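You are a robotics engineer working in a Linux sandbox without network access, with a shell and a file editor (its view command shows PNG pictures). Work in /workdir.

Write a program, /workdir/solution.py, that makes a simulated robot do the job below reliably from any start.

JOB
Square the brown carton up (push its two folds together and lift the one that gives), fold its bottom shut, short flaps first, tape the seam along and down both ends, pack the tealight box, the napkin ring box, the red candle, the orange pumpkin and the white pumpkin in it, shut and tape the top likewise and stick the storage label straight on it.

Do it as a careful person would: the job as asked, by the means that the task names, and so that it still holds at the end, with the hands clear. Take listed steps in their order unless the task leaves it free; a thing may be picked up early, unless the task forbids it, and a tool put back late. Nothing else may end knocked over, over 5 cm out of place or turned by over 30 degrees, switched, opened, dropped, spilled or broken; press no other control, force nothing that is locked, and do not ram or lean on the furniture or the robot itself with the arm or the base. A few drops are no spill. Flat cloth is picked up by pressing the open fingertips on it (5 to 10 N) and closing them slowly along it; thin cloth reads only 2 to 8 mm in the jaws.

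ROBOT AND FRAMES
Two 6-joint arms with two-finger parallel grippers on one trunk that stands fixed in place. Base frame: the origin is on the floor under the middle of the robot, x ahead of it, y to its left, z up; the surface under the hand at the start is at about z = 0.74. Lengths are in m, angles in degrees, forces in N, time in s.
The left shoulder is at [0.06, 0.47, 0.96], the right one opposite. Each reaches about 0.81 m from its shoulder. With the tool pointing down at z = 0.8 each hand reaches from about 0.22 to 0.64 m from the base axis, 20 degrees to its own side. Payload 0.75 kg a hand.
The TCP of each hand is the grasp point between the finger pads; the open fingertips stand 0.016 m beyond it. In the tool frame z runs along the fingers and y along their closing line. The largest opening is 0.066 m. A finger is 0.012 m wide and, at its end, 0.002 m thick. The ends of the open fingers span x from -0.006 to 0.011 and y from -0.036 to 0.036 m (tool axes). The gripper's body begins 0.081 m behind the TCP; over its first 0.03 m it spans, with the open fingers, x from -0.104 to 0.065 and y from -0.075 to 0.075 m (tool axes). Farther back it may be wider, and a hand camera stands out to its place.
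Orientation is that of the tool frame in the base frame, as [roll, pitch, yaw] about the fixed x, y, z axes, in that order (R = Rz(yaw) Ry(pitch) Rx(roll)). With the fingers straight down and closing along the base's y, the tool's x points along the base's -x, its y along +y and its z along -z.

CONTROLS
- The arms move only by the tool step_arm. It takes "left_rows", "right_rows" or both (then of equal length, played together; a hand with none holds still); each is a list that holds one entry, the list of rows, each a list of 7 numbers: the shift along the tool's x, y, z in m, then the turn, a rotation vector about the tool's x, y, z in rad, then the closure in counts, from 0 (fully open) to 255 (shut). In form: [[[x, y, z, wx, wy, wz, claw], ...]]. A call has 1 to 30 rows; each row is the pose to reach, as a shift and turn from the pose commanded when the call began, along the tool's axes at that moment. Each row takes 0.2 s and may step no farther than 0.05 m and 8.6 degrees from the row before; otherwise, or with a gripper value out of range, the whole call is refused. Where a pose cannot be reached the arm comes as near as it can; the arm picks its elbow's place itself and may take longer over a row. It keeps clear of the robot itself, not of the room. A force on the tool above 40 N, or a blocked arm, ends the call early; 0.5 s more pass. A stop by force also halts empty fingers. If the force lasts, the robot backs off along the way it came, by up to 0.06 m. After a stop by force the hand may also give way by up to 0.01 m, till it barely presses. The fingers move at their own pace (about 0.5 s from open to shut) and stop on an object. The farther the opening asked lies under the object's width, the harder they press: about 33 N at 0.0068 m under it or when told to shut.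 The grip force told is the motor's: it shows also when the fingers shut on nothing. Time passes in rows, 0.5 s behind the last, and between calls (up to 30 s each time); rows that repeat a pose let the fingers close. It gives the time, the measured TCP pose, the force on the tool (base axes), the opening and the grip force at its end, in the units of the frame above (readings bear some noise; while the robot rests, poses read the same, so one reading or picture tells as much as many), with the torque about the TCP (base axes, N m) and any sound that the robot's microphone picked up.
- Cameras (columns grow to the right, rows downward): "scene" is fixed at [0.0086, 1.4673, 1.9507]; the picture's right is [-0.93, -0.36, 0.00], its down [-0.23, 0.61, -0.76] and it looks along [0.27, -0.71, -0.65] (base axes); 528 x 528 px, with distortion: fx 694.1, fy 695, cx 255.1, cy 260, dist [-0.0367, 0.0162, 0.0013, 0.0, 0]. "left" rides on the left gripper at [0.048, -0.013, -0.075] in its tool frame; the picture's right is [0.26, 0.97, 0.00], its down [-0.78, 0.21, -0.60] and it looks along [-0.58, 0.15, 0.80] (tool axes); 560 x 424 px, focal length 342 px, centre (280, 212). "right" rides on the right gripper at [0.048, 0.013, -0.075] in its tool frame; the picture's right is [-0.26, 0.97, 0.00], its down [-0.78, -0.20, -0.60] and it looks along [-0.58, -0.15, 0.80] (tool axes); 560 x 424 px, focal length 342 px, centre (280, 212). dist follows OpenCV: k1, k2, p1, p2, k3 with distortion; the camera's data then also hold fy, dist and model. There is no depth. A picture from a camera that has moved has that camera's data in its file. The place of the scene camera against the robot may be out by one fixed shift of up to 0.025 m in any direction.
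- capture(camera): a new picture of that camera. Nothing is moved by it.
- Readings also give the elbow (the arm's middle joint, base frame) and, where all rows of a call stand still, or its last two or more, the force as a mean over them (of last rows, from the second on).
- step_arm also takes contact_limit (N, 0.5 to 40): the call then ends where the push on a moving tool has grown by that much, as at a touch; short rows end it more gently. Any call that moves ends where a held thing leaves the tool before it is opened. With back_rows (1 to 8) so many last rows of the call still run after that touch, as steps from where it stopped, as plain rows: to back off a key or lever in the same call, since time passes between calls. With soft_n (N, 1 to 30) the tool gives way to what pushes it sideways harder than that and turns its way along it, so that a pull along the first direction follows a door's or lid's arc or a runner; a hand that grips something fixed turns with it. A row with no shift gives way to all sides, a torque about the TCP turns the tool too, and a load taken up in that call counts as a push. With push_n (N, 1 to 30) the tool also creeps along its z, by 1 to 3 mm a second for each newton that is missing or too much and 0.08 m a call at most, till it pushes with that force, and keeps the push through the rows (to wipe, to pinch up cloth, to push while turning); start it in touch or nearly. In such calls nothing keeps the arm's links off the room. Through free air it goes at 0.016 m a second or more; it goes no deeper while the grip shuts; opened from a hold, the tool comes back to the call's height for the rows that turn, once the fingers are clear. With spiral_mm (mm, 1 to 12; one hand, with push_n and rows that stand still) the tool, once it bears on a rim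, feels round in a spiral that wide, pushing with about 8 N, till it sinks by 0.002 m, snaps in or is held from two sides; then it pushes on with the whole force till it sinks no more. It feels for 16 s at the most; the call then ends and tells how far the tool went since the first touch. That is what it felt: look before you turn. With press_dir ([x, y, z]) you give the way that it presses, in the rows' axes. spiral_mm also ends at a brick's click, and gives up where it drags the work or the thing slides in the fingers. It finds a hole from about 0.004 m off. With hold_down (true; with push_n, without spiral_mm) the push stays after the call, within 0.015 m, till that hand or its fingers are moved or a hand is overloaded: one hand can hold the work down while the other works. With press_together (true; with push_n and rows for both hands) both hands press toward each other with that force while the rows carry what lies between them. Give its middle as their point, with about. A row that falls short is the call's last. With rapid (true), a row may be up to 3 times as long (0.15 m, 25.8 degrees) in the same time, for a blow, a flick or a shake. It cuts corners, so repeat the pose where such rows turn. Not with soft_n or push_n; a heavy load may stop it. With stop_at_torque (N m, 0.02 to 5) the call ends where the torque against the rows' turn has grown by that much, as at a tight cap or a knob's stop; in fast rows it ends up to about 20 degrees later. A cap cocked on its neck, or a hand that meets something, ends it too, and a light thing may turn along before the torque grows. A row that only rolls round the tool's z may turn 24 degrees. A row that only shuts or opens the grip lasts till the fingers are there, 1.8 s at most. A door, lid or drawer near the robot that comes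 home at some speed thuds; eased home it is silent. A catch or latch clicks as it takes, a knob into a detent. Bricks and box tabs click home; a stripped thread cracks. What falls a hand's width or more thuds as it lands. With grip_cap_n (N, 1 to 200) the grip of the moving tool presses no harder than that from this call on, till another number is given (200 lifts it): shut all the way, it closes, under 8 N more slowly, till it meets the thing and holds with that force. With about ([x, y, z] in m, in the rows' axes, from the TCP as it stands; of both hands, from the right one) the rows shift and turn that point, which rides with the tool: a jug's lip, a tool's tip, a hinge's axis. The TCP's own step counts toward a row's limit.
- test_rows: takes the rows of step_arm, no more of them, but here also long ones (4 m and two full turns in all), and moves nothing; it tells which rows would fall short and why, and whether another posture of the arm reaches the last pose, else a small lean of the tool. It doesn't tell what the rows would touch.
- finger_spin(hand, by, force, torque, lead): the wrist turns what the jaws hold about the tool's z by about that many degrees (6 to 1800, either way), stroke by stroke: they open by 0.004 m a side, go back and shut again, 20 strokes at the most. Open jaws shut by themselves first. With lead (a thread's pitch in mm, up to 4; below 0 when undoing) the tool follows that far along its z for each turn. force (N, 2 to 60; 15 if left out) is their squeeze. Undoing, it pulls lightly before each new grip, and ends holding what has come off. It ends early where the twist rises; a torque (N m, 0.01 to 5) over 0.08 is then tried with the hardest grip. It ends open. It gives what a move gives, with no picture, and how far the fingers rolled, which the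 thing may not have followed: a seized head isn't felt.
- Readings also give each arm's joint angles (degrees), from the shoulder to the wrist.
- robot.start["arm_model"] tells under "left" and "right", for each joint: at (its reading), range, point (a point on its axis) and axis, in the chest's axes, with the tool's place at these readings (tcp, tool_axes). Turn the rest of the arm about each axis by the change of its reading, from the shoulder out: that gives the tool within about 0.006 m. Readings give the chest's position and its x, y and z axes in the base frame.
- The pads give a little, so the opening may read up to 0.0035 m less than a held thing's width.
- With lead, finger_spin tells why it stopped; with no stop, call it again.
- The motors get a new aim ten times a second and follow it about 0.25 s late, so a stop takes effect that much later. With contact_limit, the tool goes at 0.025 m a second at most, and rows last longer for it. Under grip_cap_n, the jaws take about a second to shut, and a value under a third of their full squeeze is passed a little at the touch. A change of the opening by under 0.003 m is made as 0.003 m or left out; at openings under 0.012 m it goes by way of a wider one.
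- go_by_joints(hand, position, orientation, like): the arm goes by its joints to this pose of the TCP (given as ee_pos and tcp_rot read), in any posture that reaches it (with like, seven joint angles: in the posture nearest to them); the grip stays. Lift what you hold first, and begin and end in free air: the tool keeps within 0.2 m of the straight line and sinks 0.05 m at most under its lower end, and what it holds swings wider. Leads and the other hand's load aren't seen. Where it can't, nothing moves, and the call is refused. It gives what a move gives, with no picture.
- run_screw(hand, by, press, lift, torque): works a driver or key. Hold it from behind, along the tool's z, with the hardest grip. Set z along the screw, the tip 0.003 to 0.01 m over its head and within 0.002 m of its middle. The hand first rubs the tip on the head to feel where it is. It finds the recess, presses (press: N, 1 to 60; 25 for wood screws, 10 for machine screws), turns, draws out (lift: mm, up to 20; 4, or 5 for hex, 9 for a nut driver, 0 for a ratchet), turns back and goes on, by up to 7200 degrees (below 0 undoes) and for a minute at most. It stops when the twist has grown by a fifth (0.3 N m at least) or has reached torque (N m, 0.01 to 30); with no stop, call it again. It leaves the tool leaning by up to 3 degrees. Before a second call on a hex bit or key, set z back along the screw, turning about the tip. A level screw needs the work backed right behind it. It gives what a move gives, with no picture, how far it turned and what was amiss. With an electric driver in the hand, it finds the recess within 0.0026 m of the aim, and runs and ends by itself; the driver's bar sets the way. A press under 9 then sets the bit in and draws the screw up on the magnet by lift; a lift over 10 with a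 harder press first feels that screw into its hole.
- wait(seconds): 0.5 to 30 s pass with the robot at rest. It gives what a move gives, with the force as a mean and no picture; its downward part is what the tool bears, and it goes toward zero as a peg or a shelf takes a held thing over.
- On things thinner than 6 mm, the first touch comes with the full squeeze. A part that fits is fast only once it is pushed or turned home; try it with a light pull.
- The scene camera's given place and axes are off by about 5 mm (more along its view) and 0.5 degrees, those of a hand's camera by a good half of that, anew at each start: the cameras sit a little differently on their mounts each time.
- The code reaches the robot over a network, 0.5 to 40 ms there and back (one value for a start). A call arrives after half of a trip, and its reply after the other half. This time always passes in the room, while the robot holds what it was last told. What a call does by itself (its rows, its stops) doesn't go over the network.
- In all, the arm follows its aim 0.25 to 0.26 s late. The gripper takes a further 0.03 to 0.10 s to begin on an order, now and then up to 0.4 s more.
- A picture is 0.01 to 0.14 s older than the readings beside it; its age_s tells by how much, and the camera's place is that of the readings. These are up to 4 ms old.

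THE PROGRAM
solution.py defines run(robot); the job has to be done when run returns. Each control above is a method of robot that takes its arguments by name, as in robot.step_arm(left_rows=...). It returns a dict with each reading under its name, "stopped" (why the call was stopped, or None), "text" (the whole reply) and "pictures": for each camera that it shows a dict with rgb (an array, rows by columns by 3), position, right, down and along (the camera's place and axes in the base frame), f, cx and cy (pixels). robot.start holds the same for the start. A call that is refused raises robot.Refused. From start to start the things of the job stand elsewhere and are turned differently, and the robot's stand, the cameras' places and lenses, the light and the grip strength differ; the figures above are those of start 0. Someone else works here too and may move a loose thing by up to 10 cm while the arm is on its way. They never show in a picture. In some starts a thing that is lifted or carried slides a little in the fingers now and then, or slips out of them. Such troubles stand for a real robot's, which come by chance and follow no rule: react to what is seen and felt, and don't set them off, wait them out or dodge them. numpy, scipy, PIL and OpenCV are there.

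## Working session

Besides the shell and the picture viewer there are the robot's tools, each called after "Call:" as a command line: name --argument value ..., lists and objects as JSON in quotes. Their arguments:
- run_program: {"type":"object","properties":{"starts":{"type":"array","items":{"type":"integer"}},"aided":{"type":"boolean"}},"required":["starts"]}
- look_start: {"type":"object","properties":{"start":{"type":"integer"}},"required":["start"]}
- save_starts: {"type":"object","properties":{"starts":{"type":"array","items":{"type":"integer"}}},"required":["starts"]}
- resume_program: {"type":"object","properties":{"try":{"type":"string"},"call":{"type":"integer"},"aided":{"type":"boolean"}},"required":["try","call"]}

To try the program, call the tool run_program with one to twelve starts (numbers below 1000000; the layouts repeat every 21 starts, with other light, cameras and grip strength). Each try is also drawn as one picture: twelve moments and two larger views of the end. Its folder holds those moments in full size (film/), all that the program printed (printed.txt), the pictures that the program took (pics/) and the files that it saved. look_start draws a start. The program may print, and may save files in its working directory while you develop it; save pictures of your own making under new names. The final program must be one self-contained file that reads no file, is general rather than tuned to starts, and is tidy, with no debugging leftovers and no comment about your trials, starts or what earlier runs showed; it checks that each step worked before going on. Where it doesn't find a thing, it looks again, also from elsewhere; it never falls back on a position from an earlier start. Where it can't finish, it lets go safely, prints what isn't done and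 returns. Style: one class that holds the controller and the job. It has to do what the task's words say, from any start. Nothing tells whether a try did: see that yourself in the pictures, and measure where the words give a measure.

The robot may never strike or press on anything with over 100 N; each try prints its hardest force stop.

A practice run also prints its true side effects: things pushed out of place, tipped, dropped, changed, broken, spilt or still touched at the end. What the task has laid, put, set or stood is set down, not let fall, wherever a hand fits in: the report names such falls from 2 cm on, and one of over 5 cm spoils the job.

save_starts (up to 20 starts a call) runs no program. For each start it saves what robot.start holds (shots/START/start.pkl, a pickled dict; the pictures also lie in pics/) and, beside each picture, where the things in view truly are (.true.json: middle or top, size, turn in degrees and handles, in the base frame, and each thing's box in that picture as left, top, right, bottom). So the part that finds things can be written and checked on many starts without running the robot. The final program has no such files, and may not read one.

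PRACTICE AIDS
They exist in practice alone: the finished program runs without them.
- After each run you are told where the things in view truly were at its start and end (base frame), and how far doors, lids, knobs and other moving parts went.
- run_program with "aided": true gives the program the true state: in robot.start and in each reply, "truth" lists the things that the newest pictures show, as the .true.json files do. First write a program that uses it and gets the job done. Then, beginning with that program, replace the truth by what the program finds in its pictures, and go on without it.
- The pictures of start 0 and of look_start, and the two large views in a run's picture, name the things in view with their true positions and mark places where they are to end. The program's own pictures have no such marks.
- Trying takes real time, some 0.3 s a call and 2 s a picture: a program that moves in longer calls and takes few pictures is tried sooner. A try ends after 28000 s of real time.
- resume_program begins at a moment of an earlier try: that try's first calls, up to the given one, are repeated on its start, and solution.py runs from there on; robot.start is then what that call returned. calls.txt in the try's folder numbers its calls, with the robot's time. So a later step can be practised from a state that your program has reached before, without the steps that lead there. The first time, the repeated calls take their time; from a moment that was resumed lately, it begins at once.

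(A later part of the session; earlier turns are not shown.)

```bash
cd /workdir/dev; R=../runs/110_start59; awk '/STEP lay_label/{f=1} f' $R/log.txt | grep -v '\]  btf' | grep -v MARK | cut -c1-190 | head -32; grep TROUBLE $R/log.txt | cut -c1-150 | sed -n '3,20p'; cat ../src/70_label.py
```

```text
[1423 2726s] STEP lay_label
[1435 2739s] carton q0.46 err [-1.  2. -2.] y0.2 skew 2.2 [89. 90. 90. 90.]
[1435 2739s] work place 0.38 -0.04 36.0 0.0016 f
[1435 2739s] gain folding 0.0248
[1438 2754s] see label m0.91 q0.89 [-1.  4.  2.] y1
[1438 2754s] plan right peel [0, 35] 9
[1440 2761s] see label m0.00 q0.87 [-6.  7.  2.] y0
[1445 2767s] nip 0.0053
[1447 2770s] grasp label 0.0002 21.5
[1448 2774s] plan right lay [-0.044] 40
[1452 2785s] label white 0.87 q0.69 [ 2.  1. -1.] tilt 34 y-1 fit [ 5.  1. -0.] [ 0.5 -0.  -0.8]
[1452 2785s] plan right lay [-0.044] 40
[1452 2785s] TROUBLE 6 lay_label the left hand has no reach for its sweep @ lay_label:2507 ready_to_dab:2478 begin:871 plan:102 plan:865
[1466 2811s] carton q0.47 err [-1.  1. -1.] y0.6 skew 2.2 [89. 90. 90. 90.]
[1466 2811s] plan right lay [-0.044] 40
[1470 2820s] label white 0.87 q0.74 [-3.  1. -2.] tilt 35 y-0 fit [ 0.  1. -0.] [-0.   0.1 -0.5]
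[1470 2820s] plan right lay [-0.044] 40
[1470 2820s] TROUBLE 7 lay_label the left hand has no reach for its sweep @ lay_label:2507 ready_to_dab:2478 begin:871 plan:102 plan:865
[1484 2846s] carton q0.47 err [-1.  1. -2.] y0.5 skew 2.2 [89. 90. 90. 90.]
[1484 2846s] plan right lay [-0.044] 40
[1488 2854s] label white 0.87 q0.70 [-3. -0. -2.] tilt 34 y-0 fit [ 0.  1. -1.] [0.1 0.  0.1]
[1488 2854s] plan right lay [-0.044] 40
[1488 2854s] TROUBLE 8 lay_label the left hand has no reach for its sweep @ lay_label:2507 ready_to_dab:2478 begin:871 plan:102 plan:865
[1502 2880s] carton q0.47 err [-1.  1. -1.] y0.5 skew 2.2 [89. 90. 90. 90.]
[1502 2880s] plan right lay [-0.044] 41
[1506 2889s] label white 0.87 q0.70 [-4. -1. -1.] tilt 35 y-2 fit [-0.  0. -0.] [-0.   0.1 -1.6]
[1506 2889s] plan right lay [-0.044] 41
[1506 2889s] TROUBLE 9 lay_label the left hand has no reach for its sweep @ lay_label:2507 ready_to_dab:2478 begin:871 plan:102 plan:865
[1520 2915s] carton q0.46 err [-2.  2. -1.] y0.4 skew 2.2 [89. 90. 90. 90.]
[1520 2915s] plan right lay [-0.044] 41
[1524 2924s] label white 0.86 q0.71 [-4. -1. -1.] tilt 34 y-1 fit [-0.  0. -0.] [ 0.1  0.  -0.8]
[1524 2924s] plan right lay [-0.044] 41
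[1172 2187s] TROUBLE 4 seal the carton is not as it should be @ seal:2552 tape_seam:2041 arrange:1556 spin_carton:1579 see_carton:1355
[1272 2443s] TROUBLE 5 seal the left hand has no reach for its straddle @ seal:2552 tape_seam:2079 begin:871 plan:102 plan:865
[1452 2785s] TROUBLE 6 lay_label the left hand has no reach for its sweep @ lay_label:2507 ready_to_dab:2478 begin:871 plan:102 plan:865
[1470 2820s] TROUBLE 7 lay_label the left hand has no reach for its sweep @ lay_label:2507 ready_to_dab:2478 begin:871 plan:102 plan:865
[1488 2854s] TROUBLE 8 lay_label the left hand has no reach for its sweep @ lay_label:2507 ready_to_dab:2478 begin:871 plan:102 plan:865
[1506 2889s] TROUBLE 9 lay_label the left hand has no reach for its sweep @ lay_label:2507 ready_to_dab:2478 begin:871 plan:102 plan:865
[1524 2924s] TROUBLE 10 lay_label the left hand has no reach for its sweep @ lay_label:2507 ready_to_dab:2478 begin:871 plan:102 plan:865
[1548 2976s] TROUBLE 11 lay_label the left hand has no reach for its sweep @ lay_label:2507 ready_to_dab:2478 begin:871 plan:102 plan:865
[1566 3011s] TROUBLE 12 lay_label the left hand has no reach for its sweep @ lay_label:2507 ready_to_dab:2478 begin:871 plan:102 plan:865
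[1590 3063s] TROUBLE 13 lay_label the left hand has no reach for its sweep @ lay_label:2507 ready_to_dab:2478 begin:871 plan:102 plan:865

    # ---------------------------------------------------------------- the label

    @staticmethod
    def label_grip(yaw):
        """The label's frame in the hand that has pinched its end."""
        return inverse(at_tip([-0.043, 0, 0], turn(Y, -DROOP) @ turn(Z, yaw) @ aim(X, Z)))

    def fetch_label(self):
        """Pinch the label's free end and peel it off its feeder."""
        arm = self.arms["right"]

        def peel(yaw, pitch):
            rotation = turn(Y, pitch) @ turn(Z, yaw) @ aim(X, Z)
            return [self.things[LABEL] @ at_tip([x, 0, z], rotation)
                    for x, z in ((-0.1, 0.03), (-0.07, 0), (-0.044, -0.003), (-0.045, 0.004), (-0.055, 0.015), (-0.1, 0.13))]

        arm.claw, arm.point = OPEN, TIP * Z
        yaws = [yaw for yaw in (0, -12, 12, -22, 22, -30, 30) if self.can(*self.ways_to_lay(self.label_grip(yaw + 5)))]
        options = list(itertools.product(yaws, (35, 40, 45, 50, 56)))
        plan = self.come_to("right", LABEL, lambda: self.begin("right", peel, options, self.room(LABEL), 0.022))
        self.feeder = self.things[LABEL]
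        self.claw(right=closure(0.022))
        for tool in plan.path[1:3]:
            self.move(0.04, exact=True, right=tool)
        self.claw(4, 200, right=SHUT)
        self.say("nip", arm.width)
        self.move(0.02, right=plan.path[3])
        self.grasp("right", LABEL, 200)
        arm.grip = self.label_grip(plan.option[0])
        self.move(0.04, right=plan.path[4:])

    def see_label(self, expected, slope, spread):
        """The label's frame, if the left camera finds its outline and its white face near an expected one."""
        views = []
        for bearing in (0, 25):
            views.append(self.view_of("left", expected[:3, 3], bearing, slope, 0.25))
            frame, quality = self.fit_thing(LABEL, views, expected, spread)
            white = self.top_view(views, frame, (0.055, 0.036), 0.002, lambda view: self.tint(view, "white"))[0].mean()
            self.report_label(f"white {white:.2f}", quality, frame, views)
            if quality + white > 1:
                return frame
        return None

    def label_place(self, aside):
        """Frame of the label on the top, along the seam and so far beside it."""
        return self.carton.frame @ pose([-aside, 0, TOP], turn(Z, 90))

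    def ready_to_dab(self, aside):
        """Bring the left hand beside the label's place; gives a function that presses so far along from the label's middle."""
        def bear(x, lean):
            return [self.label_place(aside) @ at_tip([x, 0, z], turn(Y, lean) @ aim(-Z, -Y)) for z in (0.035, 0.014, 0.004)]

        def sweep(lean):
            return [bear(x, lean)[0] for x in (0.09, -0.047)]

        def dab(x):
            self.move(0.06, pushes={"left": 0 * Z}, left=[self.shifted("left", 0.01 * Z), bear(x, lean)[1]])
            self.move(0.03, pushes={"left": -8 * Z}, left=[bear(x, lean)[2]] * 3)

        self.arms["left"].claw, self.arms["left"].point = closure(0.045), TIP * Z
        lean, = self.begin("left", sweep, [(35,), (43,), (51,)]).option
        self.check_carton("left")
        return dab

    def ways_to_lay(self, grip):
        """The choices for laying the label, held with a grip, on one half of the top."""
        def lay(aside):
            return [self.label_place(aside) @ at_tip([x, 0, z], turn(Y, pitch + DROOP), -0.043 * X) @ inverse(grip) for x, z, pitch in (
                (-0.028, 0.11, 20), (-0.028, 0.07, 20), (-0.031, 0.05, 25), (-0.036, 0.025, 38), (-0.038, 0.012, 47),
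                (-0.08, 0.012, 47), (-0.095, 0.06, 56))]

        return "right", lay, [(-0.044,), (0.044,)], self.room("carton")

    def lay_label(self):
        """Lay the label on the top and hold it down while the fingers leave it."""
        if self.label_aside is not None:
            return
        arm = self.arms["right"]
        self.see_carton(("left", "left"), skew=0, flaps=0)
        if not arm.holds:
            self.arrange("folding")
            self.fetch_label()
        self.begin(*self.ways_to_lay(arm.grip))
        frame = self.see_label(self.tool("right") @ arm.grip, 55, (0.003, 0.006, 0, 0, 0, 0.12))
        if frame is None:
            arm.holds, self.things[LABEL] = None, self.feeder
            raise Unfinished("the label is not in the hand")
        arm.grip = inverse(self.tool("right")) @ frame
        plan = self.plan(*self.ways_to_lay(arm.grip), onward=True)
        path, dab = plan.path, self.ready_to_dab(*plan.option)
        self.move(0.05, exact=True, right=path[:2])
        self.move(0.03, 20, right=path[2:5])
        self.report_label("laid")
        dab(0.017)
        self.release("right", 0.017)
        self.things[LABEL], self.label_aside = self.label_place(*plan.option), plan.option[0]
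        self.move(0.03, right=path[5:])
        self.report_label("left")
        self.move(0.06, pushes={"left": 0 * Z}, left=self.shifted("left", 0.03 * Z))

    def smooth_label(self):
        """Press the label on all over, and see that it lies straight."""
        self.rest("right")
        if self.troubles:
            self.see_carton(("left", "left"), skew=0, flaps=0)
        dab, wanted = self.ready_to_dab(self.label_aside), self.label_place(self.label_aside)
        for x in (0.047, 0.03, 0, -0.03, -0.047):
            dab(x)
        self.move(0.06, pushes={"left": 0 * Z}, left=self.shifted("left", 0.03 * Z))
        frame = self.see_label(wanted, 70, (0.008, 0.008, 0.001, 0, 0, 0.1))
        if frame is None or gap(frame, wanted)[1] > 8:
            raise Unfinished("the label is not straight on the top")
```

```bash
cd /workdir/dev; sed -n '/    def carry_carton/,/    def lay_down/p' ../src/40_carton.py
```

```text
    def carry_carton(self, ends, asides=(0.02, 0.035, 0.05, 0.005), height=0.195, room=-0.012):
        """Clamp the carton by its end walls and set it down in that one of some poses which leaves the hands most room.

        Tells whether there is room at all. The fingertips meet the walls nearly end on, for only their pads grip card.
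        """
        start = self.carton.frame
        higher = pose(max(0, TABLE + 0.088 - start[2, 3]) * Z)

        def way(end):
            lifted, over = [pose((TABLE + height - frame[2, 3]) * Z) @ frame for frame in (start, end)]
            return [start, lifted, blend(lifted, over, 0.5), over, pose(0.012 * Z) @ end, pose(-0.001 * Z) @ end]

        def clamp(hand, end, aside, roll, lean):
            wall = inverse(start) @ higher @ wall_frame(self.carton, 2 + int(SIDE[hand]))
            touch = wall @ at_tip([CARD / 2, SIDE[hand] * aside, 0], turn(X, roll) @ turn(Y, lean) @ aim(-X, Y))
            return [start @ touch @ pose(-0.02 * Z), *[frame @ touch for frame in way(end)], end @ touch @ pose(-0.02 * Z)]

        def choices(hand, end, aside):
            return hand, clamp, list(itertools.product([hand], [end], [aside], range(-180, 180, 15), (9, -5))), self.room("carton")

        best, paths = (room,), {}
        for rank, choice in enumerate(itertools.product(ends, asides)):
            if best[0] < 0.006 - rank / 8000:
                plans = [self.best(*choices(hand, *choice)) for hand in HANDS]
                best = max(best, (min(plan.room if plan else -1 for plan in plans) - rank / 8000, *choice), key=lambda entry: entry[0])
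        if len(best) == 1:
            return False
        end, frames = best[1], way(best[1])

        def squeeze(frame, force):
            return {hand: SIDE[hand] * force * frame[:3, 1] for hand in HANDS}

        for hand in HANDS:
            self.arms[hand].point, self.arms[hand].claw = TIP * Z, OPEN
            paths[hand] = self.begin(*choices(hand, *best[1:])).path
        self.check_carton(*HANDS)
        self.move(0.04, **{hand: paths[hand][1] for hand in HANDS})
        self.guesses = [altered(self.carton, frame=end)]
        self.press(**squeeze(start, 5.5))
        for stage, frame in enumerate(frames[1:], 2):
            self.st("carry")
            if abs(np.linalg.norm(self.tip("left") - self.tip("right")) - 2 * HALF[1] - CARD) > 0.015:
                raise Unfinished("the carton is not between the hands")
            self.move(0.06, 30, pushes=squeeze(frame, 5.5), **{hand: paths[hand][stage] for hand in HANDS})
        self.carton = self.guesses.pop()
        self.press(**squeeze(end, 0))
        self.move(0.05, **{hand: paths[hand][-1] for hand in HANDS})
        self.st("down")
        return True

    def stand_up(self):
        """Stand the lying carton at the work place with its bottom up."""
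        if self.troubles:
            self.see_carton(skew=8, flaps=0)
        place = self.work_place("folding", "taping") @ pose((CREASE[0] + FLAP) * Z)
        if self.lies() and not self.carry_carton([place @ pose(rotation=turn(Z, yaw)) for yaw in (0, -3, -6, -9)]):
            raise Unfinished("the hands have no room to stand the carton up")

    def lay_down(self):
```

```bash
cd /workdir; wc -l src/*.py; cat src/40_carton.py
```

```text
   247 src/00_head.py
   468 src/10_ctrl.py
   189 src/15_plan.py
   121 src/20_calib.py
   202 src/30_see.py
    96 src/35_things.py
   465 src/40_carton.py
   444 src/50_tape.py
   184 src/60_pack.py
   113 src/70_label.py
    99 src/90_job.py
  2628 total

    # ---------------------------------------------------------------- the carton

    def see_carton(self, hands=HANDS, **doubts):
        """Look at the carton from several sides and bring its state up to date, also trying what a trouble may have made of it."""
        def best_of(states, bonus=0.0, **others):
            fits = [self.fit_carton(views, state, **{**doubts, **others}) for state in states]
            return max(fits, key=lambda fit: fit[1] + bonus * (fit is fits[0]))

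        def moved(state, dx, dy, yaw):
            return altered(state, frame=pose(state.frame[:3, 3] + [dx, dy, 0], turn(Z, yaw) @ state.frame[:3, :3]))

        def seen_from(*bearings):
            return [self.view_of(hand, self.carton.frame[:3, 3] + 0.02 * Z, bearing, 50, 0.37) for hand, bearing in zip(hands, bearings)]

        states, shifts = [self.carton, *self.guesses], np.linspace(-0.09, 0.09, 5)
        views = seen_from(-35, 25)
        carton, quality = best_of(states[:1])
        if quality < GOOD_FIT or self.guesses:
            views += seen_from(40, -25)
            carton, quality = best_of(states, 0.02)
        for yaw in (0, 18, -18):
            if quality < (FAIR_FIT if yaw else GOOD_FIT):
                carton, quality = best_of([carton, *[moved(*change, yaw) for change in itertools.product(states, shifts, shifts)]],
                                          0.04, shift=0.018, yaw=8)
        for flap in np.eye(4) if self.troubles and np.max(doubts.get("flaps", 5)) > 4 else ():
            carton = best_of([carton, *[altered(carton, upper=np.where(flap, angle, carton.upper)) for angle in range(0, 100, 15)]],
                             shift=0.002, yaw=0.5, flaps=1 + 5 * flap)[0]
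        carton, quality = best_of([carton], shift=0.003, yaw=1)
        self.report_carton(carton, quality, views)
        if quality < FAIR_FIT:
            raise Unfinished("the carton is not as it should be")
        self.carton, self.guesses = carton, []
        return views

    def check_carton(self, *hands):
        """Make sure, from where the hands have got to, that the carton has not been moved meanwhile."""
        self.settle(*hands)
        views = [self.look(hand) for hand in hands]
        carton, quality = self.fit_carton(views, self.carton, 0.006, 1.5, 0, 2)
        self.say("check", hands, "q%.2f" % quality, (carton.frame - self.carton.frame)[:3, 3].round(3) * 1e3)
        if self.troubles < 2 and (quality < 0.15 or gap(carton.frame, self.carton.frame)[0] > 0.012):
            raise Unfinished("the carton is not where it was")

    def lies(self):
        """Whether the carton lies on its side."""
        return self.carton.frame[2, 2] < 0.5

    def floor(self):
        """Frame on the table under the lower wall of the lying carton."""
        return self.carton.frame @ inverse(lying_carton(np.eye(4), self.carton.skew + 90).frame)

    @staticmethod
    def at_fold(floor, hand, point, lean=0):
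        """Pose of a hand at a fold.

        The left bears on it with both fingertips; the right with one, while the other lies on top and sets its height.
        """
        rotation = turn(X, -24 - lean) @ aim(-Z, X) if hand == "left" else turn(X, 12 + lean) @ aim(-Z, Y)
        return floor @ at_tip(point, rotation, FOLD_TIP[hand])

    def plan_folds(self, floor):
        """Where along its folds the hands have most room to take the flat carton: that place, and their plans."""
        def reach_down(hand, along):
            return [self.at_fold(floor, hand, [along, FOLD[hand] - SIDE[hand] * 0.011, height]) for height in (0.1, 0)]

        found = []
        for along in (0, 0.02, -0.02, 0.04, -0.04):
            plans = {hand: self.best(hand, reach_down, [(hand, along * share)], self.room("table", "carton"), FOLD_JAWS[hand])
                     for hand, share in zip(HANDS, (0.4, 1))}
            if all(plans.values()):
                found.append((min(0.008, *[plan.room for plan in plans.values()]) - abs(along) / 20, plans))
        return max(found, key=lambda entry: entry[0], default=(-1, None))

    def make_room(self):
        """Slide the flat carton a little if there is no room for the fingers beside its folds."""
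        floor = self.floor()
        if self.plan_folds(floor)[0] > 0.001:
            return
        outline = block_points([-0.142, FOLD["right"], 0.01], [0.142, FOLD["left"], 0.01], 0.02)
        best = (-np.inf, None)
        for dx, dy, yaw in itertools.product((0, -0.03, 0.03), np.arange(-0.06, 0.061, 0.02), (0, -12, 12)):
            moved = floor @ pose([dx, dy - 0.085, 0], turn(Z, yaw)) @ pose([0, 0.085, 0])
            effort = (np.hypot(dx, dy) + abs(yaw) / 300) / 25
            if (0.008 - effort > best[0] and apply(moved, -0.085 * Y)[0] > self.table_edge + 0.1
                    and clearance(apply(moved, outline), self.room("table", "carton")) > 0.004):
                best = max(best, (self.plan_folds(moved)[0] - effort, moved), key=lambda entry: entry[0])
        if best[0] > self.plan_folds(floor)[0]:
            self.slide_carton(*[frame @ pose([0, -0.085, 0.012]) for frame in (floor, best[1])], 0.14, 5)
            self.see_carton(skew=0, flaps=0)

    def slide_carton(self, start, end, reach, force):
        """Press on the carton with both hands, so far to either side of a frame on its top, and slide that frame to another."""
        def slide(hand, lean):
            spot = -reach * SIDE[hand] * Y
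            jaws = unit(np.cross(apply(inverse(start), SHOULDER[hand]) - spot, Z))
            touch = at_tip(spot, turn(jaws, -lean) @ aim(-Z, jaws))
            return [pose(0.07 * Z) @ start @ touch, start @ touch, end @ touch, pose(0.07 * Z) @ end @ touch]

        paths, leans = {}, (10, 25, 40, 55) if reach > 0.1 else (25, 40, 55)
        for hand in HANDS:
            self.arms[hand].point, self.arms[hand].claw = TIP * Z, OPEN
            paths[hand] = self.begin(hand, slide, [(hand, lean) for lean in leans], self.room("table", "carton")).path
        self.check_carton(*HANDS)
        for hand in HANDS:
            self.move(0.04, **{hand: paths[hand][1]})
            self.press(**{hand: -force * Z})
            self.st("bear")
        self.guesses = [altered(self.carton, frame=end @ inverse(start) @ self.carton.frame)]
        drags = {hand: force * (0.3 * unit((path[2] - path[1])[:3, 3] + 0.01 * Z) - Z) for hand, path in paths.items()}
        for stage, share in ((1, 1), (2, 1), (2, 0), (3, 0)):
            self.move(0.04, pushes={hand: share * drags[hand] for hand in HANDS}, **{hand: [paths[hand][stage]] * 2 for hand in HANDS})
            self.st("slide")
        self.carton = self.guesses.pop()

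    def square_up(self):
        """Push the folds together and lift the right one, then lead that one on past square, so that the walls stay square."""
        self.see_carton(skew=3 + 5 * bool(self.guesses), flaps=0)
        opened = self.carton.skew + 90
        if opened > 70:
            return
        if opened < 8:
            self.make_room()
        floor = self.floor()
        plans = self.plan_folds(floor)[1]
        if not plans:
            raise Unfinished("the carton's folds are out of reach")
        level, inset = {hand: 0.003 for hand in HANDS}, 0.0
        inward = np.interp(floor[1, 3], [0.02, 0.16, 0.22, 0.35], [0.03, 0.17, 0.17, 0.3])

        def place(hand, y, z, lean=0):
            return self.at_fold(floor, hand, [plans[hand].option[1], y + SIDE[hand] * inset, level[hand] + z], lean)

        def beside(out, left, right):
            fold = -0.12 * Y - turn(X, -opened * (opened > 8)) @ [0, 0.17, 0]
            return {"left": place("left", FOLD["left"] + out, left), "right": place("right", fold[1] - out, fold[2] + right)}

        def squeeze(force, down=0.0):
            return {hand: SIDE[hand] * force * floor[:3, 1] - down * (hand == "left") * Z for hand in HANDS}

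        def slack():
            meant, found = (np.subtract(*[apply(tool(hand), FOLD_TIP[hand]) for hand in HANDS]) for tool in (self.goal, self.tool))
            return np.linalg.norm(meant @ floor[:3, 1:3]) - np.linalg.norm(found @ floor[:3, 1:3])

        def bent(opening, tilt=0):
            corner = -np.interp(opening + tilt, [42, 104], [0.12, 0.12 + inward]) * Y
            left = corner + turn(X, tilt) @ [0, 0.24, 0] + np.interp(opening, [42, 55], [0, 0.005]) * Z
            right = corner - turn(X, tilt - opening) @ [0, 0.171, 0] + 0.001 * Z
            return {"left": place("left", *left[1:], max(tilt / 3, opening - tilt - 62)),
                    "right": place("right", *right[1:], np.interp(opening, [0, 42, 55, 75], [0, 7, 7, 18]))}

        def bend(force, *stations):
            self.move(0.05, pushes=squeeze(force, np.interp(stations[-1][0], [20, 42, 55], [6, 3, 0])),
                      **{hand: [bent(*station)[hand] for station in stations] for hand in HANDS})
            self.st(f"bend {slack() * 1e3:.0f}")
            if not -0.014 < slack() < 0.02:
                raise Unfinished("the carton's fold " + ("slips from the fingers" if slack() > 0 else "does not give"))

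        def lead(force, *openings):
            self.move(0.05, pushes={"right": -force * Z}, right=[pose(-0.004 * Z) @ bent(opening)["right"] for opening in openings])
            self.st(f"lead {openings[-1]}")

        for hand in HANDS:
            self.arms[hand].point, self.arms[hand].claw = FOLD_TIP[hand], closure(FOLD_JAWS[hand])
            self.travel(hand, plans[hand].posture)
        self.check_carton(*HANDS)
        self.guesses = [lying_carton(floor @ pose(-np.interp(angle, [10, 40], [0, inward]) * Y), angle) for angle in range(2, 90, 14)]
        self.move(0.08, exact=True, **beside(0.011, 0.014, 0.017))
        feeling = HANDS if opened < 8 else ["left"]
        if not self.feel(-Z, 0.04, *feeling):
            raise Unfinished("the fingers do not find the table")
        level.update({hand: self.tip(hand)[2] - floor[2, 3] for hand in feeling})
        self.say("level", level); self.st("felt")
        self.move(0.02, **beside(0.011, 0.002, 0.003))
        self.move(0.02, **beside(0.0, 0.002, 0.003))
        for _ in range(2):
            self.move(0.01, pushes=squeeze(4, 5), **beside(0.0, 0.0, 0.003))
            inset += slack() / 2
            self.st(f"pinch {inset * 1e3:.1f}")
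        if inset > 0.014:
            raise Unfinished("the fingers miss the carton's folds")
        for force, opening in ((4, 9), (8, 9), (12, 9), (12, 13), (9, 20), (6, 30), (4, 42)):
            if opening > opened:
                bend(force, [opening], [opening])
        bend(3, [max(55, opened)], (max(62, opened), 10), (75, 16))
        bend(2, (90, 14), (108, 11))
        self.press(right=-8 * Z)
        self.st("pressed")
        self.move(0.03, pushes={"left": 0 * Z}, left=self.shifted("left", floor[:3, :3] @ [0, 0.02, 0.005]))
        self.st("left off")
        self.move(left=self.shifted("left", floor[:3, :3] @ [0, 0.12, 0.06]))
        lead(7, 110)
        lead(4, 120, 129)
        self.pause(7)
        lead(2, 120, 110, 97)
        lead(0, 88)
        self.move(right=self.shifted("right", floor[:3, :3] @ [0, -0.08, 0.04]))
        self.claw(1, right=OPEN)
        self.carton = lying_carton(floor @ pose(-inward * Y), 88)
        self.see_carton(skew=8, flaps=0)
        if abs(self.carton.skew) > 20:
            raise Unfinished("the carton does not stay square")

    def awkwardness(self, foot, *works):
        """How badly the carton stands on a place for clearing things and for the hands' reach, above all at some kinds of work."""
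        beyond = [(np.linalg.norm(apply(foot, wrists) - SHOULDER[hand], axis=1).max() - reach) * (weight if kind in works else 0.1)
                  for kind, (hand, wrists, reach, weight) in FAR_WRISTS.items()]
        free = clearance(apply(foot, FOOTPRINT), self.room("table", "carton"))
        beyond += [1.5 * (0.045 - free), 0.1 * (free < 0.003), max(self.table_edge + 0.115, 0.35) - foot[0, 3]]
        if works == ("taping",) and self.packed and self.weak_grip:
            beyond += [0.6 * (0.21 - apply(foot, LOW_RAIL)[0]),
                       0.08 - clearance(apply(foot, [LOW_ROLL]), self.room("table", "carton", GUN), 0.08)]
        yaw = np.degrees(np.arctan2(foot[1, 0], foot[0, 0]))
        return np.linalg.norm([*np.maximum(beyond, 0), (yaw - 35) / 1000, *(WORK_PLACE - foot[:2, 3]) / 30])

    def work_place(self, *works):
        """The best place on the table for the carton to stand on."""
        def foot(place):
            return pose([*place[:2], TABLE], turn(Z, place[2]))

        best = np.array([*WORK_PLACE, 35])
        for step in (5, 3, 2, 1, 0.5):
            around = best + np.array(list(itertools.product((0, -step, step), repeat=3))) * [0.01, 0.01, 2]
            best = min(around, key=lambda place: self.awkwardness(foot(place), *works))
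        self.say("work place", *best, self.awkwardness(foot(best), *works), "".join(w[0] for w in works))
        return foot(best)

    def arrange(self, *works):
        """Move the standing carton if there is a clearly better place for some kinds of work."""
        height = self.carton.frame[2, 3] - TABLE
        place = self.work_place(*works)
        if self.passes and self.packed and not self.arms["right"].holds:
            self.spin_carton(place)
        gain = self.awkwardness(pose(-height * Z) @ self.carton.frame, *works) - self.awkwardness(place, *works)
        self.say("gain", works[0], gain)
        if gain > (0.008 if self.troubles else 0.03):
            if self.arms["right"].holds == GUN:
                self.return_gun()
            if self.packed and self.carton.upper.min() > 35:
                self.slide_carton(self.carton.frame @ pose((TOP + 0.004) * Z), place @ pose((height + TOP + 0.004) * Z), 0.085, 8)
            elif not self.carry_carton([place @ pose(height * Z, turn(Z, yaw)) for yaw in (0, -4, -8)],
                                       (0, -0.025, -0.045), height + 0.012, -0.003):
                return
            self.see_carton(skew=1, flaps=3)

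    def spin_carton(self, place):
        """Turn the shut carton, a bit at a time, till it stands about as it is to stand on a place."""
        for _ in range(9):
            box = self.carton.frame
            yaw = np.clip(np.degrees(rotvec(place[:3, :3] @ box[:3, :3].T)[2]), -45, 45)
            if abs(yaw) < 30:
                return
            self.slide_carton(*[pose([*frame[:2, 3], box[2, 3] + TOP + 0.004], turn(Z, 15 + share * yaw))
                                for frame, share in ((box, -0.5), (place, 0.5))], 0.072, 8)
            self.guesses = [altered(self.carton, frame=blend(box, self.carton.frame, share)) for share in (0.2, 0.6)]
            self.see_carton(skew=0.5, flaps=0, yaw=8)
        raise Unfinished("the carton does not turn")

    def carry_carton(self, ends, asides=(0.02, 0.035, 0.05, 0.005), height=0.195, room=-0.012):
        """Clamp the carton by its end walls and set it down in that one of some poses which leaves the hands most room.

        Tells whether there is room at all. The fingertips meet the walls nearly end on, for only their pads grip card.
        """
        start = self.carton.frame
        higher = pose(max(0, TABLE + 0.088 - start[2, 3]) * Z)

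        def way(end):
            lifted, over = [pose((TABLE + height - frame[2, 3]) * Z) @ frame for frame in (start, end)]
            return [start, lifted, blend(lifted, over, 0.5), over, pose(0.012 * Z) @ end, pose(-0.001 * Z) @ end]

        def clamp(hand, end, aside, roll, lean):
            wall = inverse(start) @ higher @ wall_frame(self.carton, 2 + int(SIDE[hand]))
            touch = wall @ at_tip([CARD / 2, SIDE[hand] * aside, 0], turn(X, roll) @ turn(Y, lean) @ aim(-X, Y))
            return [start @ touch @ pose(-0.02 * Z), *[frame @ touch for frame in way(end)], end @ touch @ pose(-0.02 * Z)]

        def choices(hand, end, aside):
            return hand, clamp, list(itertools.product([hand], [end], [aside], range(-180, 180, 15), (9, -5))), self.room("carton")

        best, paths = (room,), {}
        for rank, choice in enumerate(itertools.product(ends, asides)):
            if best[0] < 0.006 - rank / 8000:
                plans = [self.best(*choices(hand, *choice)) for hand in HANDS]
                best = max(best, (min(plan.room if plan else -1 for plan in plans) - rank / 8000, *choice), key=lambda entry: entry[0])
        if len(best) == 1:
            return False
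        end, frames = best[1], way(best[1])

        def squeeze(frame, force):
            return {hand: SIDE[hand] * force * frame[:3, 1] for hand in HANDS}

        for hand in HANDS:
            self.arms[hand].point, self.arms[hand].claw = TIP * Z, OPEN
            paths[hand] = self.begin(*choices(hand, *best[1:])).path
        self.check_carton(*HANDS)
        self.move(0.04, **{hand: paths[hand][1] for hand in HANDS})
        self.guesses = [altered(self.carton, frame=end)]
        self.press(**squeeze(start, 5.5))
        for stage, frame in enumerate(frames[1:], 2):
            self.st("carry")
            if abs(np.linalg.norm(self.tip("left") - self.tip("right")) - 2 * HALF[1] - CARD) > 0.015:
                raise Unfinished("the carton is not between the hands")
            self.move(0.06, 30, pushes=squeeze(frame, 5.5), **{hand: paths[hand][stage] for hand in HANDS})
        self.carton = self.guesses.pop()
        self.press(**squeeze(end, 0))
        self.move(0.05, **{hand: paths[hand][-1] for hand in HANDS})
        self.st("down")
        return True

    def stand_up(self):
        """Stand the lying carton at the work place with its bottom up."""
        if self.troubles:
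            self.see_carton(skew=8, flaps=0)
        place = self.work_place("folding", "taping") @ pose((CREASE[0] + FLAP) * Z)
        if self.lies() and not self.carry_carton([place @ pose(rotation=turn(Z, yaw)) for yaw in (0, -3, -6, -9)]):
            raise Unfinished("the hands have no room to stand the carton up")

    def lay_down(self):
        """Lay the carton on its side again, so that the left hand can take it by a flap."""
        self.see_carton(skew=1, flaps=0)
        if self.lies():
            return
        self.arrange("folding")
        place, things = self.work_place(*FAR_WRISTS), self.room("table", "carton")
        outline = block_points([-0.07, -END, -CREASE[0] - FLAP], [-0.07, END, TOP], 0.02)
        ends = [pose([max(self.table_edge + 0.045, 0.3) + x, place[1, 3] + y, TABLE + HALF[0] + CARD / 2], turn(Z, yaw) @ turn(Y, -90))
                for x, y, yaw in itertools.product((0, 0.03), (0, 0.03, -0.03, 0.06), (16, 22, 28))]
        if not self.carry_carton([end for end in ends if clearance(apply(end, outline), things) > 0.008
                                  and self.can(*self.ways_upright(pose(0.012 * X) @ end, place))]):
            raise Unfinished("the hands have no room to lay the carton down")

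    def ways_upright(self, start, place):
        """The choices for taking the lying carton by its uppermost flap and setting it on a place."""
        flap = flap_frame(carton_at(np.eye(4), self.carton.skew), 0, 0, -1)
        end = place @ pose(TOP * Z, turn(Y, 180))
        over = end @ pose([-0.04, 0, -0.06])
        frames = [start, pose(0.03 * Z) @ blend(start, over, 0.25), over, end @ pose([-0.004, 0, -0.008]), end]

        def pinch(along, slant, jaws):
            grip = flap @ at_tip([0, -along, FLAP - 0.022], turn(X, slant) @ aim(-Z, jaws * X))
            return [start @ grip @ pose(-0.05 * Z), *[frame @ grip for frame in frames], end @ grip @ pose(-0.05 * Z)]

        spots = [(0, 30), (0.03, 33), (0.06, 33), (0.035, 42)]
        return "left", pinch, [(*spot, jaws) for spot in spots for jaws in (-1, 1)], self.room("carton")

    def set_upright(self):
        """Set the lying carton on its taped bottom."""
        self.see_carton(skew=0, flaps=0)
        if not self.lies():
            return
        place = self.work_place(*FAR_WRISTS)
        path = self.begin(*self.ways_upright(self.carton.frame, place)).path
        self.check_carton("left")
        self.guesses = [carton_at(place @ pose(TOP * Z), lower=(90, 90, 90, 90))]
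        self.move(0.06, exact=True, left=path[1])
        self.claw(6, 22, left=SHUT)
        self.st("pinched")
        if self.arms["left"].width < 0.001:
            raise Unfinished("the fingers miss the carton's flap")
        for tool in path[2:-1]:
            self.move(0.06, 30, left=tool)
            self.st("upright")
        self.settle("left")
        self.carton = self.guesses.pop()
        self.claw(3, 200, left=OPEN)
        self.move(left=path[-1])
        self.see_carton(skew=1)

    def fold_short_flaps(self):
        """Fold both short flaps at once, well past level, so that they stay nearly shut."""
        self.see_carton(skew=6)
        self.arrange("folding", "taping")
        square = carton_at(self.carton.frame @ pose(rotation=turn(Z, self.carton.skew / 2)))
        first = self.carton.upper[1::2].min()
        angles = [first - 12, *np.linspace(first, 121, 7)]

        def flap(hand, angle):
            return flap_frame(square, 2 + int(SIDE[hand]), angle)

        def fold(hand, flattest):
            path = [at_tip(apply(flap(hand, angle), [np.interp(angle, [60, 110], [0.003, 0.0055]), 0, np.interp(angle, [60, 133], [0.06, 0.045])]),
                           flap(hand, 0)[:3, :3] @ turn(Y, np.interp(angle, [95 - flattest, 60, 90, 133], [flattest, 35, 30, 22])) @ aim(-Z, -Y))
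                    for angle in angles]
            return [path[0] @ pose(-0.015 * Z), *path, pose(0.1 * Z) @ path[-1] @ pose(rotation=turn(Y, -15))]

        paths = {}
        for hand in HANDS:
            self.arms[hand].point, self.arms[hand].claw = TIP * Z, OPEN
            paths[hand] = self.begin(hand, fold, [(hand, flattest) for flattest in (82, 76, 70, 64)]).path
        self.check_carton(*HANDS)
        self.move(0.08, exact=True, **{hand: paths[hand][1] for hand in HANDS})
        for stage, angle in enumerate(angles[1:], 2):
            self.move(0.045, pushes={hand: -min((angle - first) / 9, 4) * flap(hand, angle)[:3, 0] for hand in HANDS},
                      **{hand: paths[hand][stage] for hand in HANDS})
            self.st(f"short {angle:.0f}")
        self.pause(9)
        self.move(0.08, pushes={hand: 0 * Z for hand in HANDS}, **{hand: paths[hand][-1] for hand in HANDS})
        self.carton = carton_at(square.frame, 0, (0, 78, 0, 78), self.carton.lower)
        self.see_carton(flaps=(3, 10, 3, 10))
        if self.carton.upper[1::2].min() < 65:
            raise Unfinished("the short flaps do not stay down")

    def fold_long_flaps(self):
        """Hold the short flaps down with one hand and fold the long ones over them by pressing on their corners."""
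        if self.troubles:
            self.see_carton(skew=1)
            self.arrange("folding", "taping")
        carton = self.carton

        def wedge(lean):
            return [carton.frame @ at_tip([x, 0, CREASE[1] + z], turn(X, lean) @ turn(Y, tilt) @ aim(-Z, Y))
                    for x, z, tilt in ((-0.03, 0.125, -35), (0.002, 0.06, -18), (0.002, 0.03, -12), (0.002, -0.015, -10))]

        def on_corner(hand, side, skew, angle, above=0.0):
            end, aside = -SIDE[hand], -0.002 * side
            corner = apply(inverse(carton.frame) @ flap_frame(carton, side, angle), FLAP * Z) + [aside, 0.118 * end, above + 0.002]
            return carton.frame @ at_tip(corner, turn(Z, skew) @ turn(X, 18 * end) @ aim(-end * Y, -end * Z), FINGER_BACK * [1, end, 1])

        def press(hand, side, skew):
            first = carton.upper[side]
            path = [on_corner(hand, side, skew, *stage) for stage in ((first, 0.04), (first,), (60,), (89,), (70,), (55,), (55, 0.035))]
            return [*path, path[-1] @ pose(-0.07 * Z)]

        def prepare(hand, side):
            self.arms[hand].claw, self.arms[hand].point = 250, FINGER_BACK * [1, -SIDE[hand], 1]
            plans[hand] = self.begin(hand, press, [(hand, side, skew) for skew in (0, -15, 15, -30, 30)], self.room("carton"), 0)
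            self.move(0.08, exact=True, **{hand: on_corner(*plans[hand].option, carton.upper[side], 0.008)})

        def fold(hand, *angles):
            side = plans[hand].option[1]
            for angle in [angle for angle in angles if angle > carton.upper[side] - 8]:
                short = (self.tool(hand) - self.goal(hand))[2, 3]
                force = np.clip(200 * short - self.arms[hand].push[2], 4, 9) + 3 * (angle > 85) if angle > 30 else 5
                self.move(0.035, pushes={hand: -force * Z}, **{hand: on_corner(*plans[hand].option, angle)})
                carton.upper[side] = angle
                self.st(f"long {angle} {force:.1f}")

        def leave(hand):
            self.move(0.06, pushes={hand: 0 * Z}, **{hand: plans[hand].path[-4:-2]})
            self.move(**{hand: plans[hand].path[-2:]})

        leans, plans = [(lean,) for lean in (0, 4, -4)], {}
        second = "right" if self.best("right", wedge, leans, ()) else "left"
        first = OTHER[second]
        self.arms[second].point, self.arms[second].claw = TIP * Z, OPEN
        hold = self.begin(second, wedge, leans).path
        self.check_carton(second)
        prepare(first, 0)
        self.move(0.08, exact=True, **{second: hold[1:3]})
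        self.move(0.04, **{second: hold[3]})
        fold(first, 0, 15, 30, 45)
        self.claw(**{second: closure(0.036)})
        self.move(0.08, **{second: hold[2::-1]})
        fold(first, 56, 67, 78, 89)
        prepare(second, 2)
        fold(second, 0, 15, 30, 36)
        leave(first)
        fold(second, 45, 56, 67, 78, 89)
        self.pause(14)
        leave(second)
        for arm in self.arms.values():
            arm.point, arm.claw = TIP * Z, OPEN
        carton.upper[:] = 52, 88, 52, 88
        self.see_carton(skew=1, flaps=(10, 2, 10, 2))
        if self.carton.upper[::2].min() < 35:
            raise Unfinished("the long flaps do not stay folded")
```

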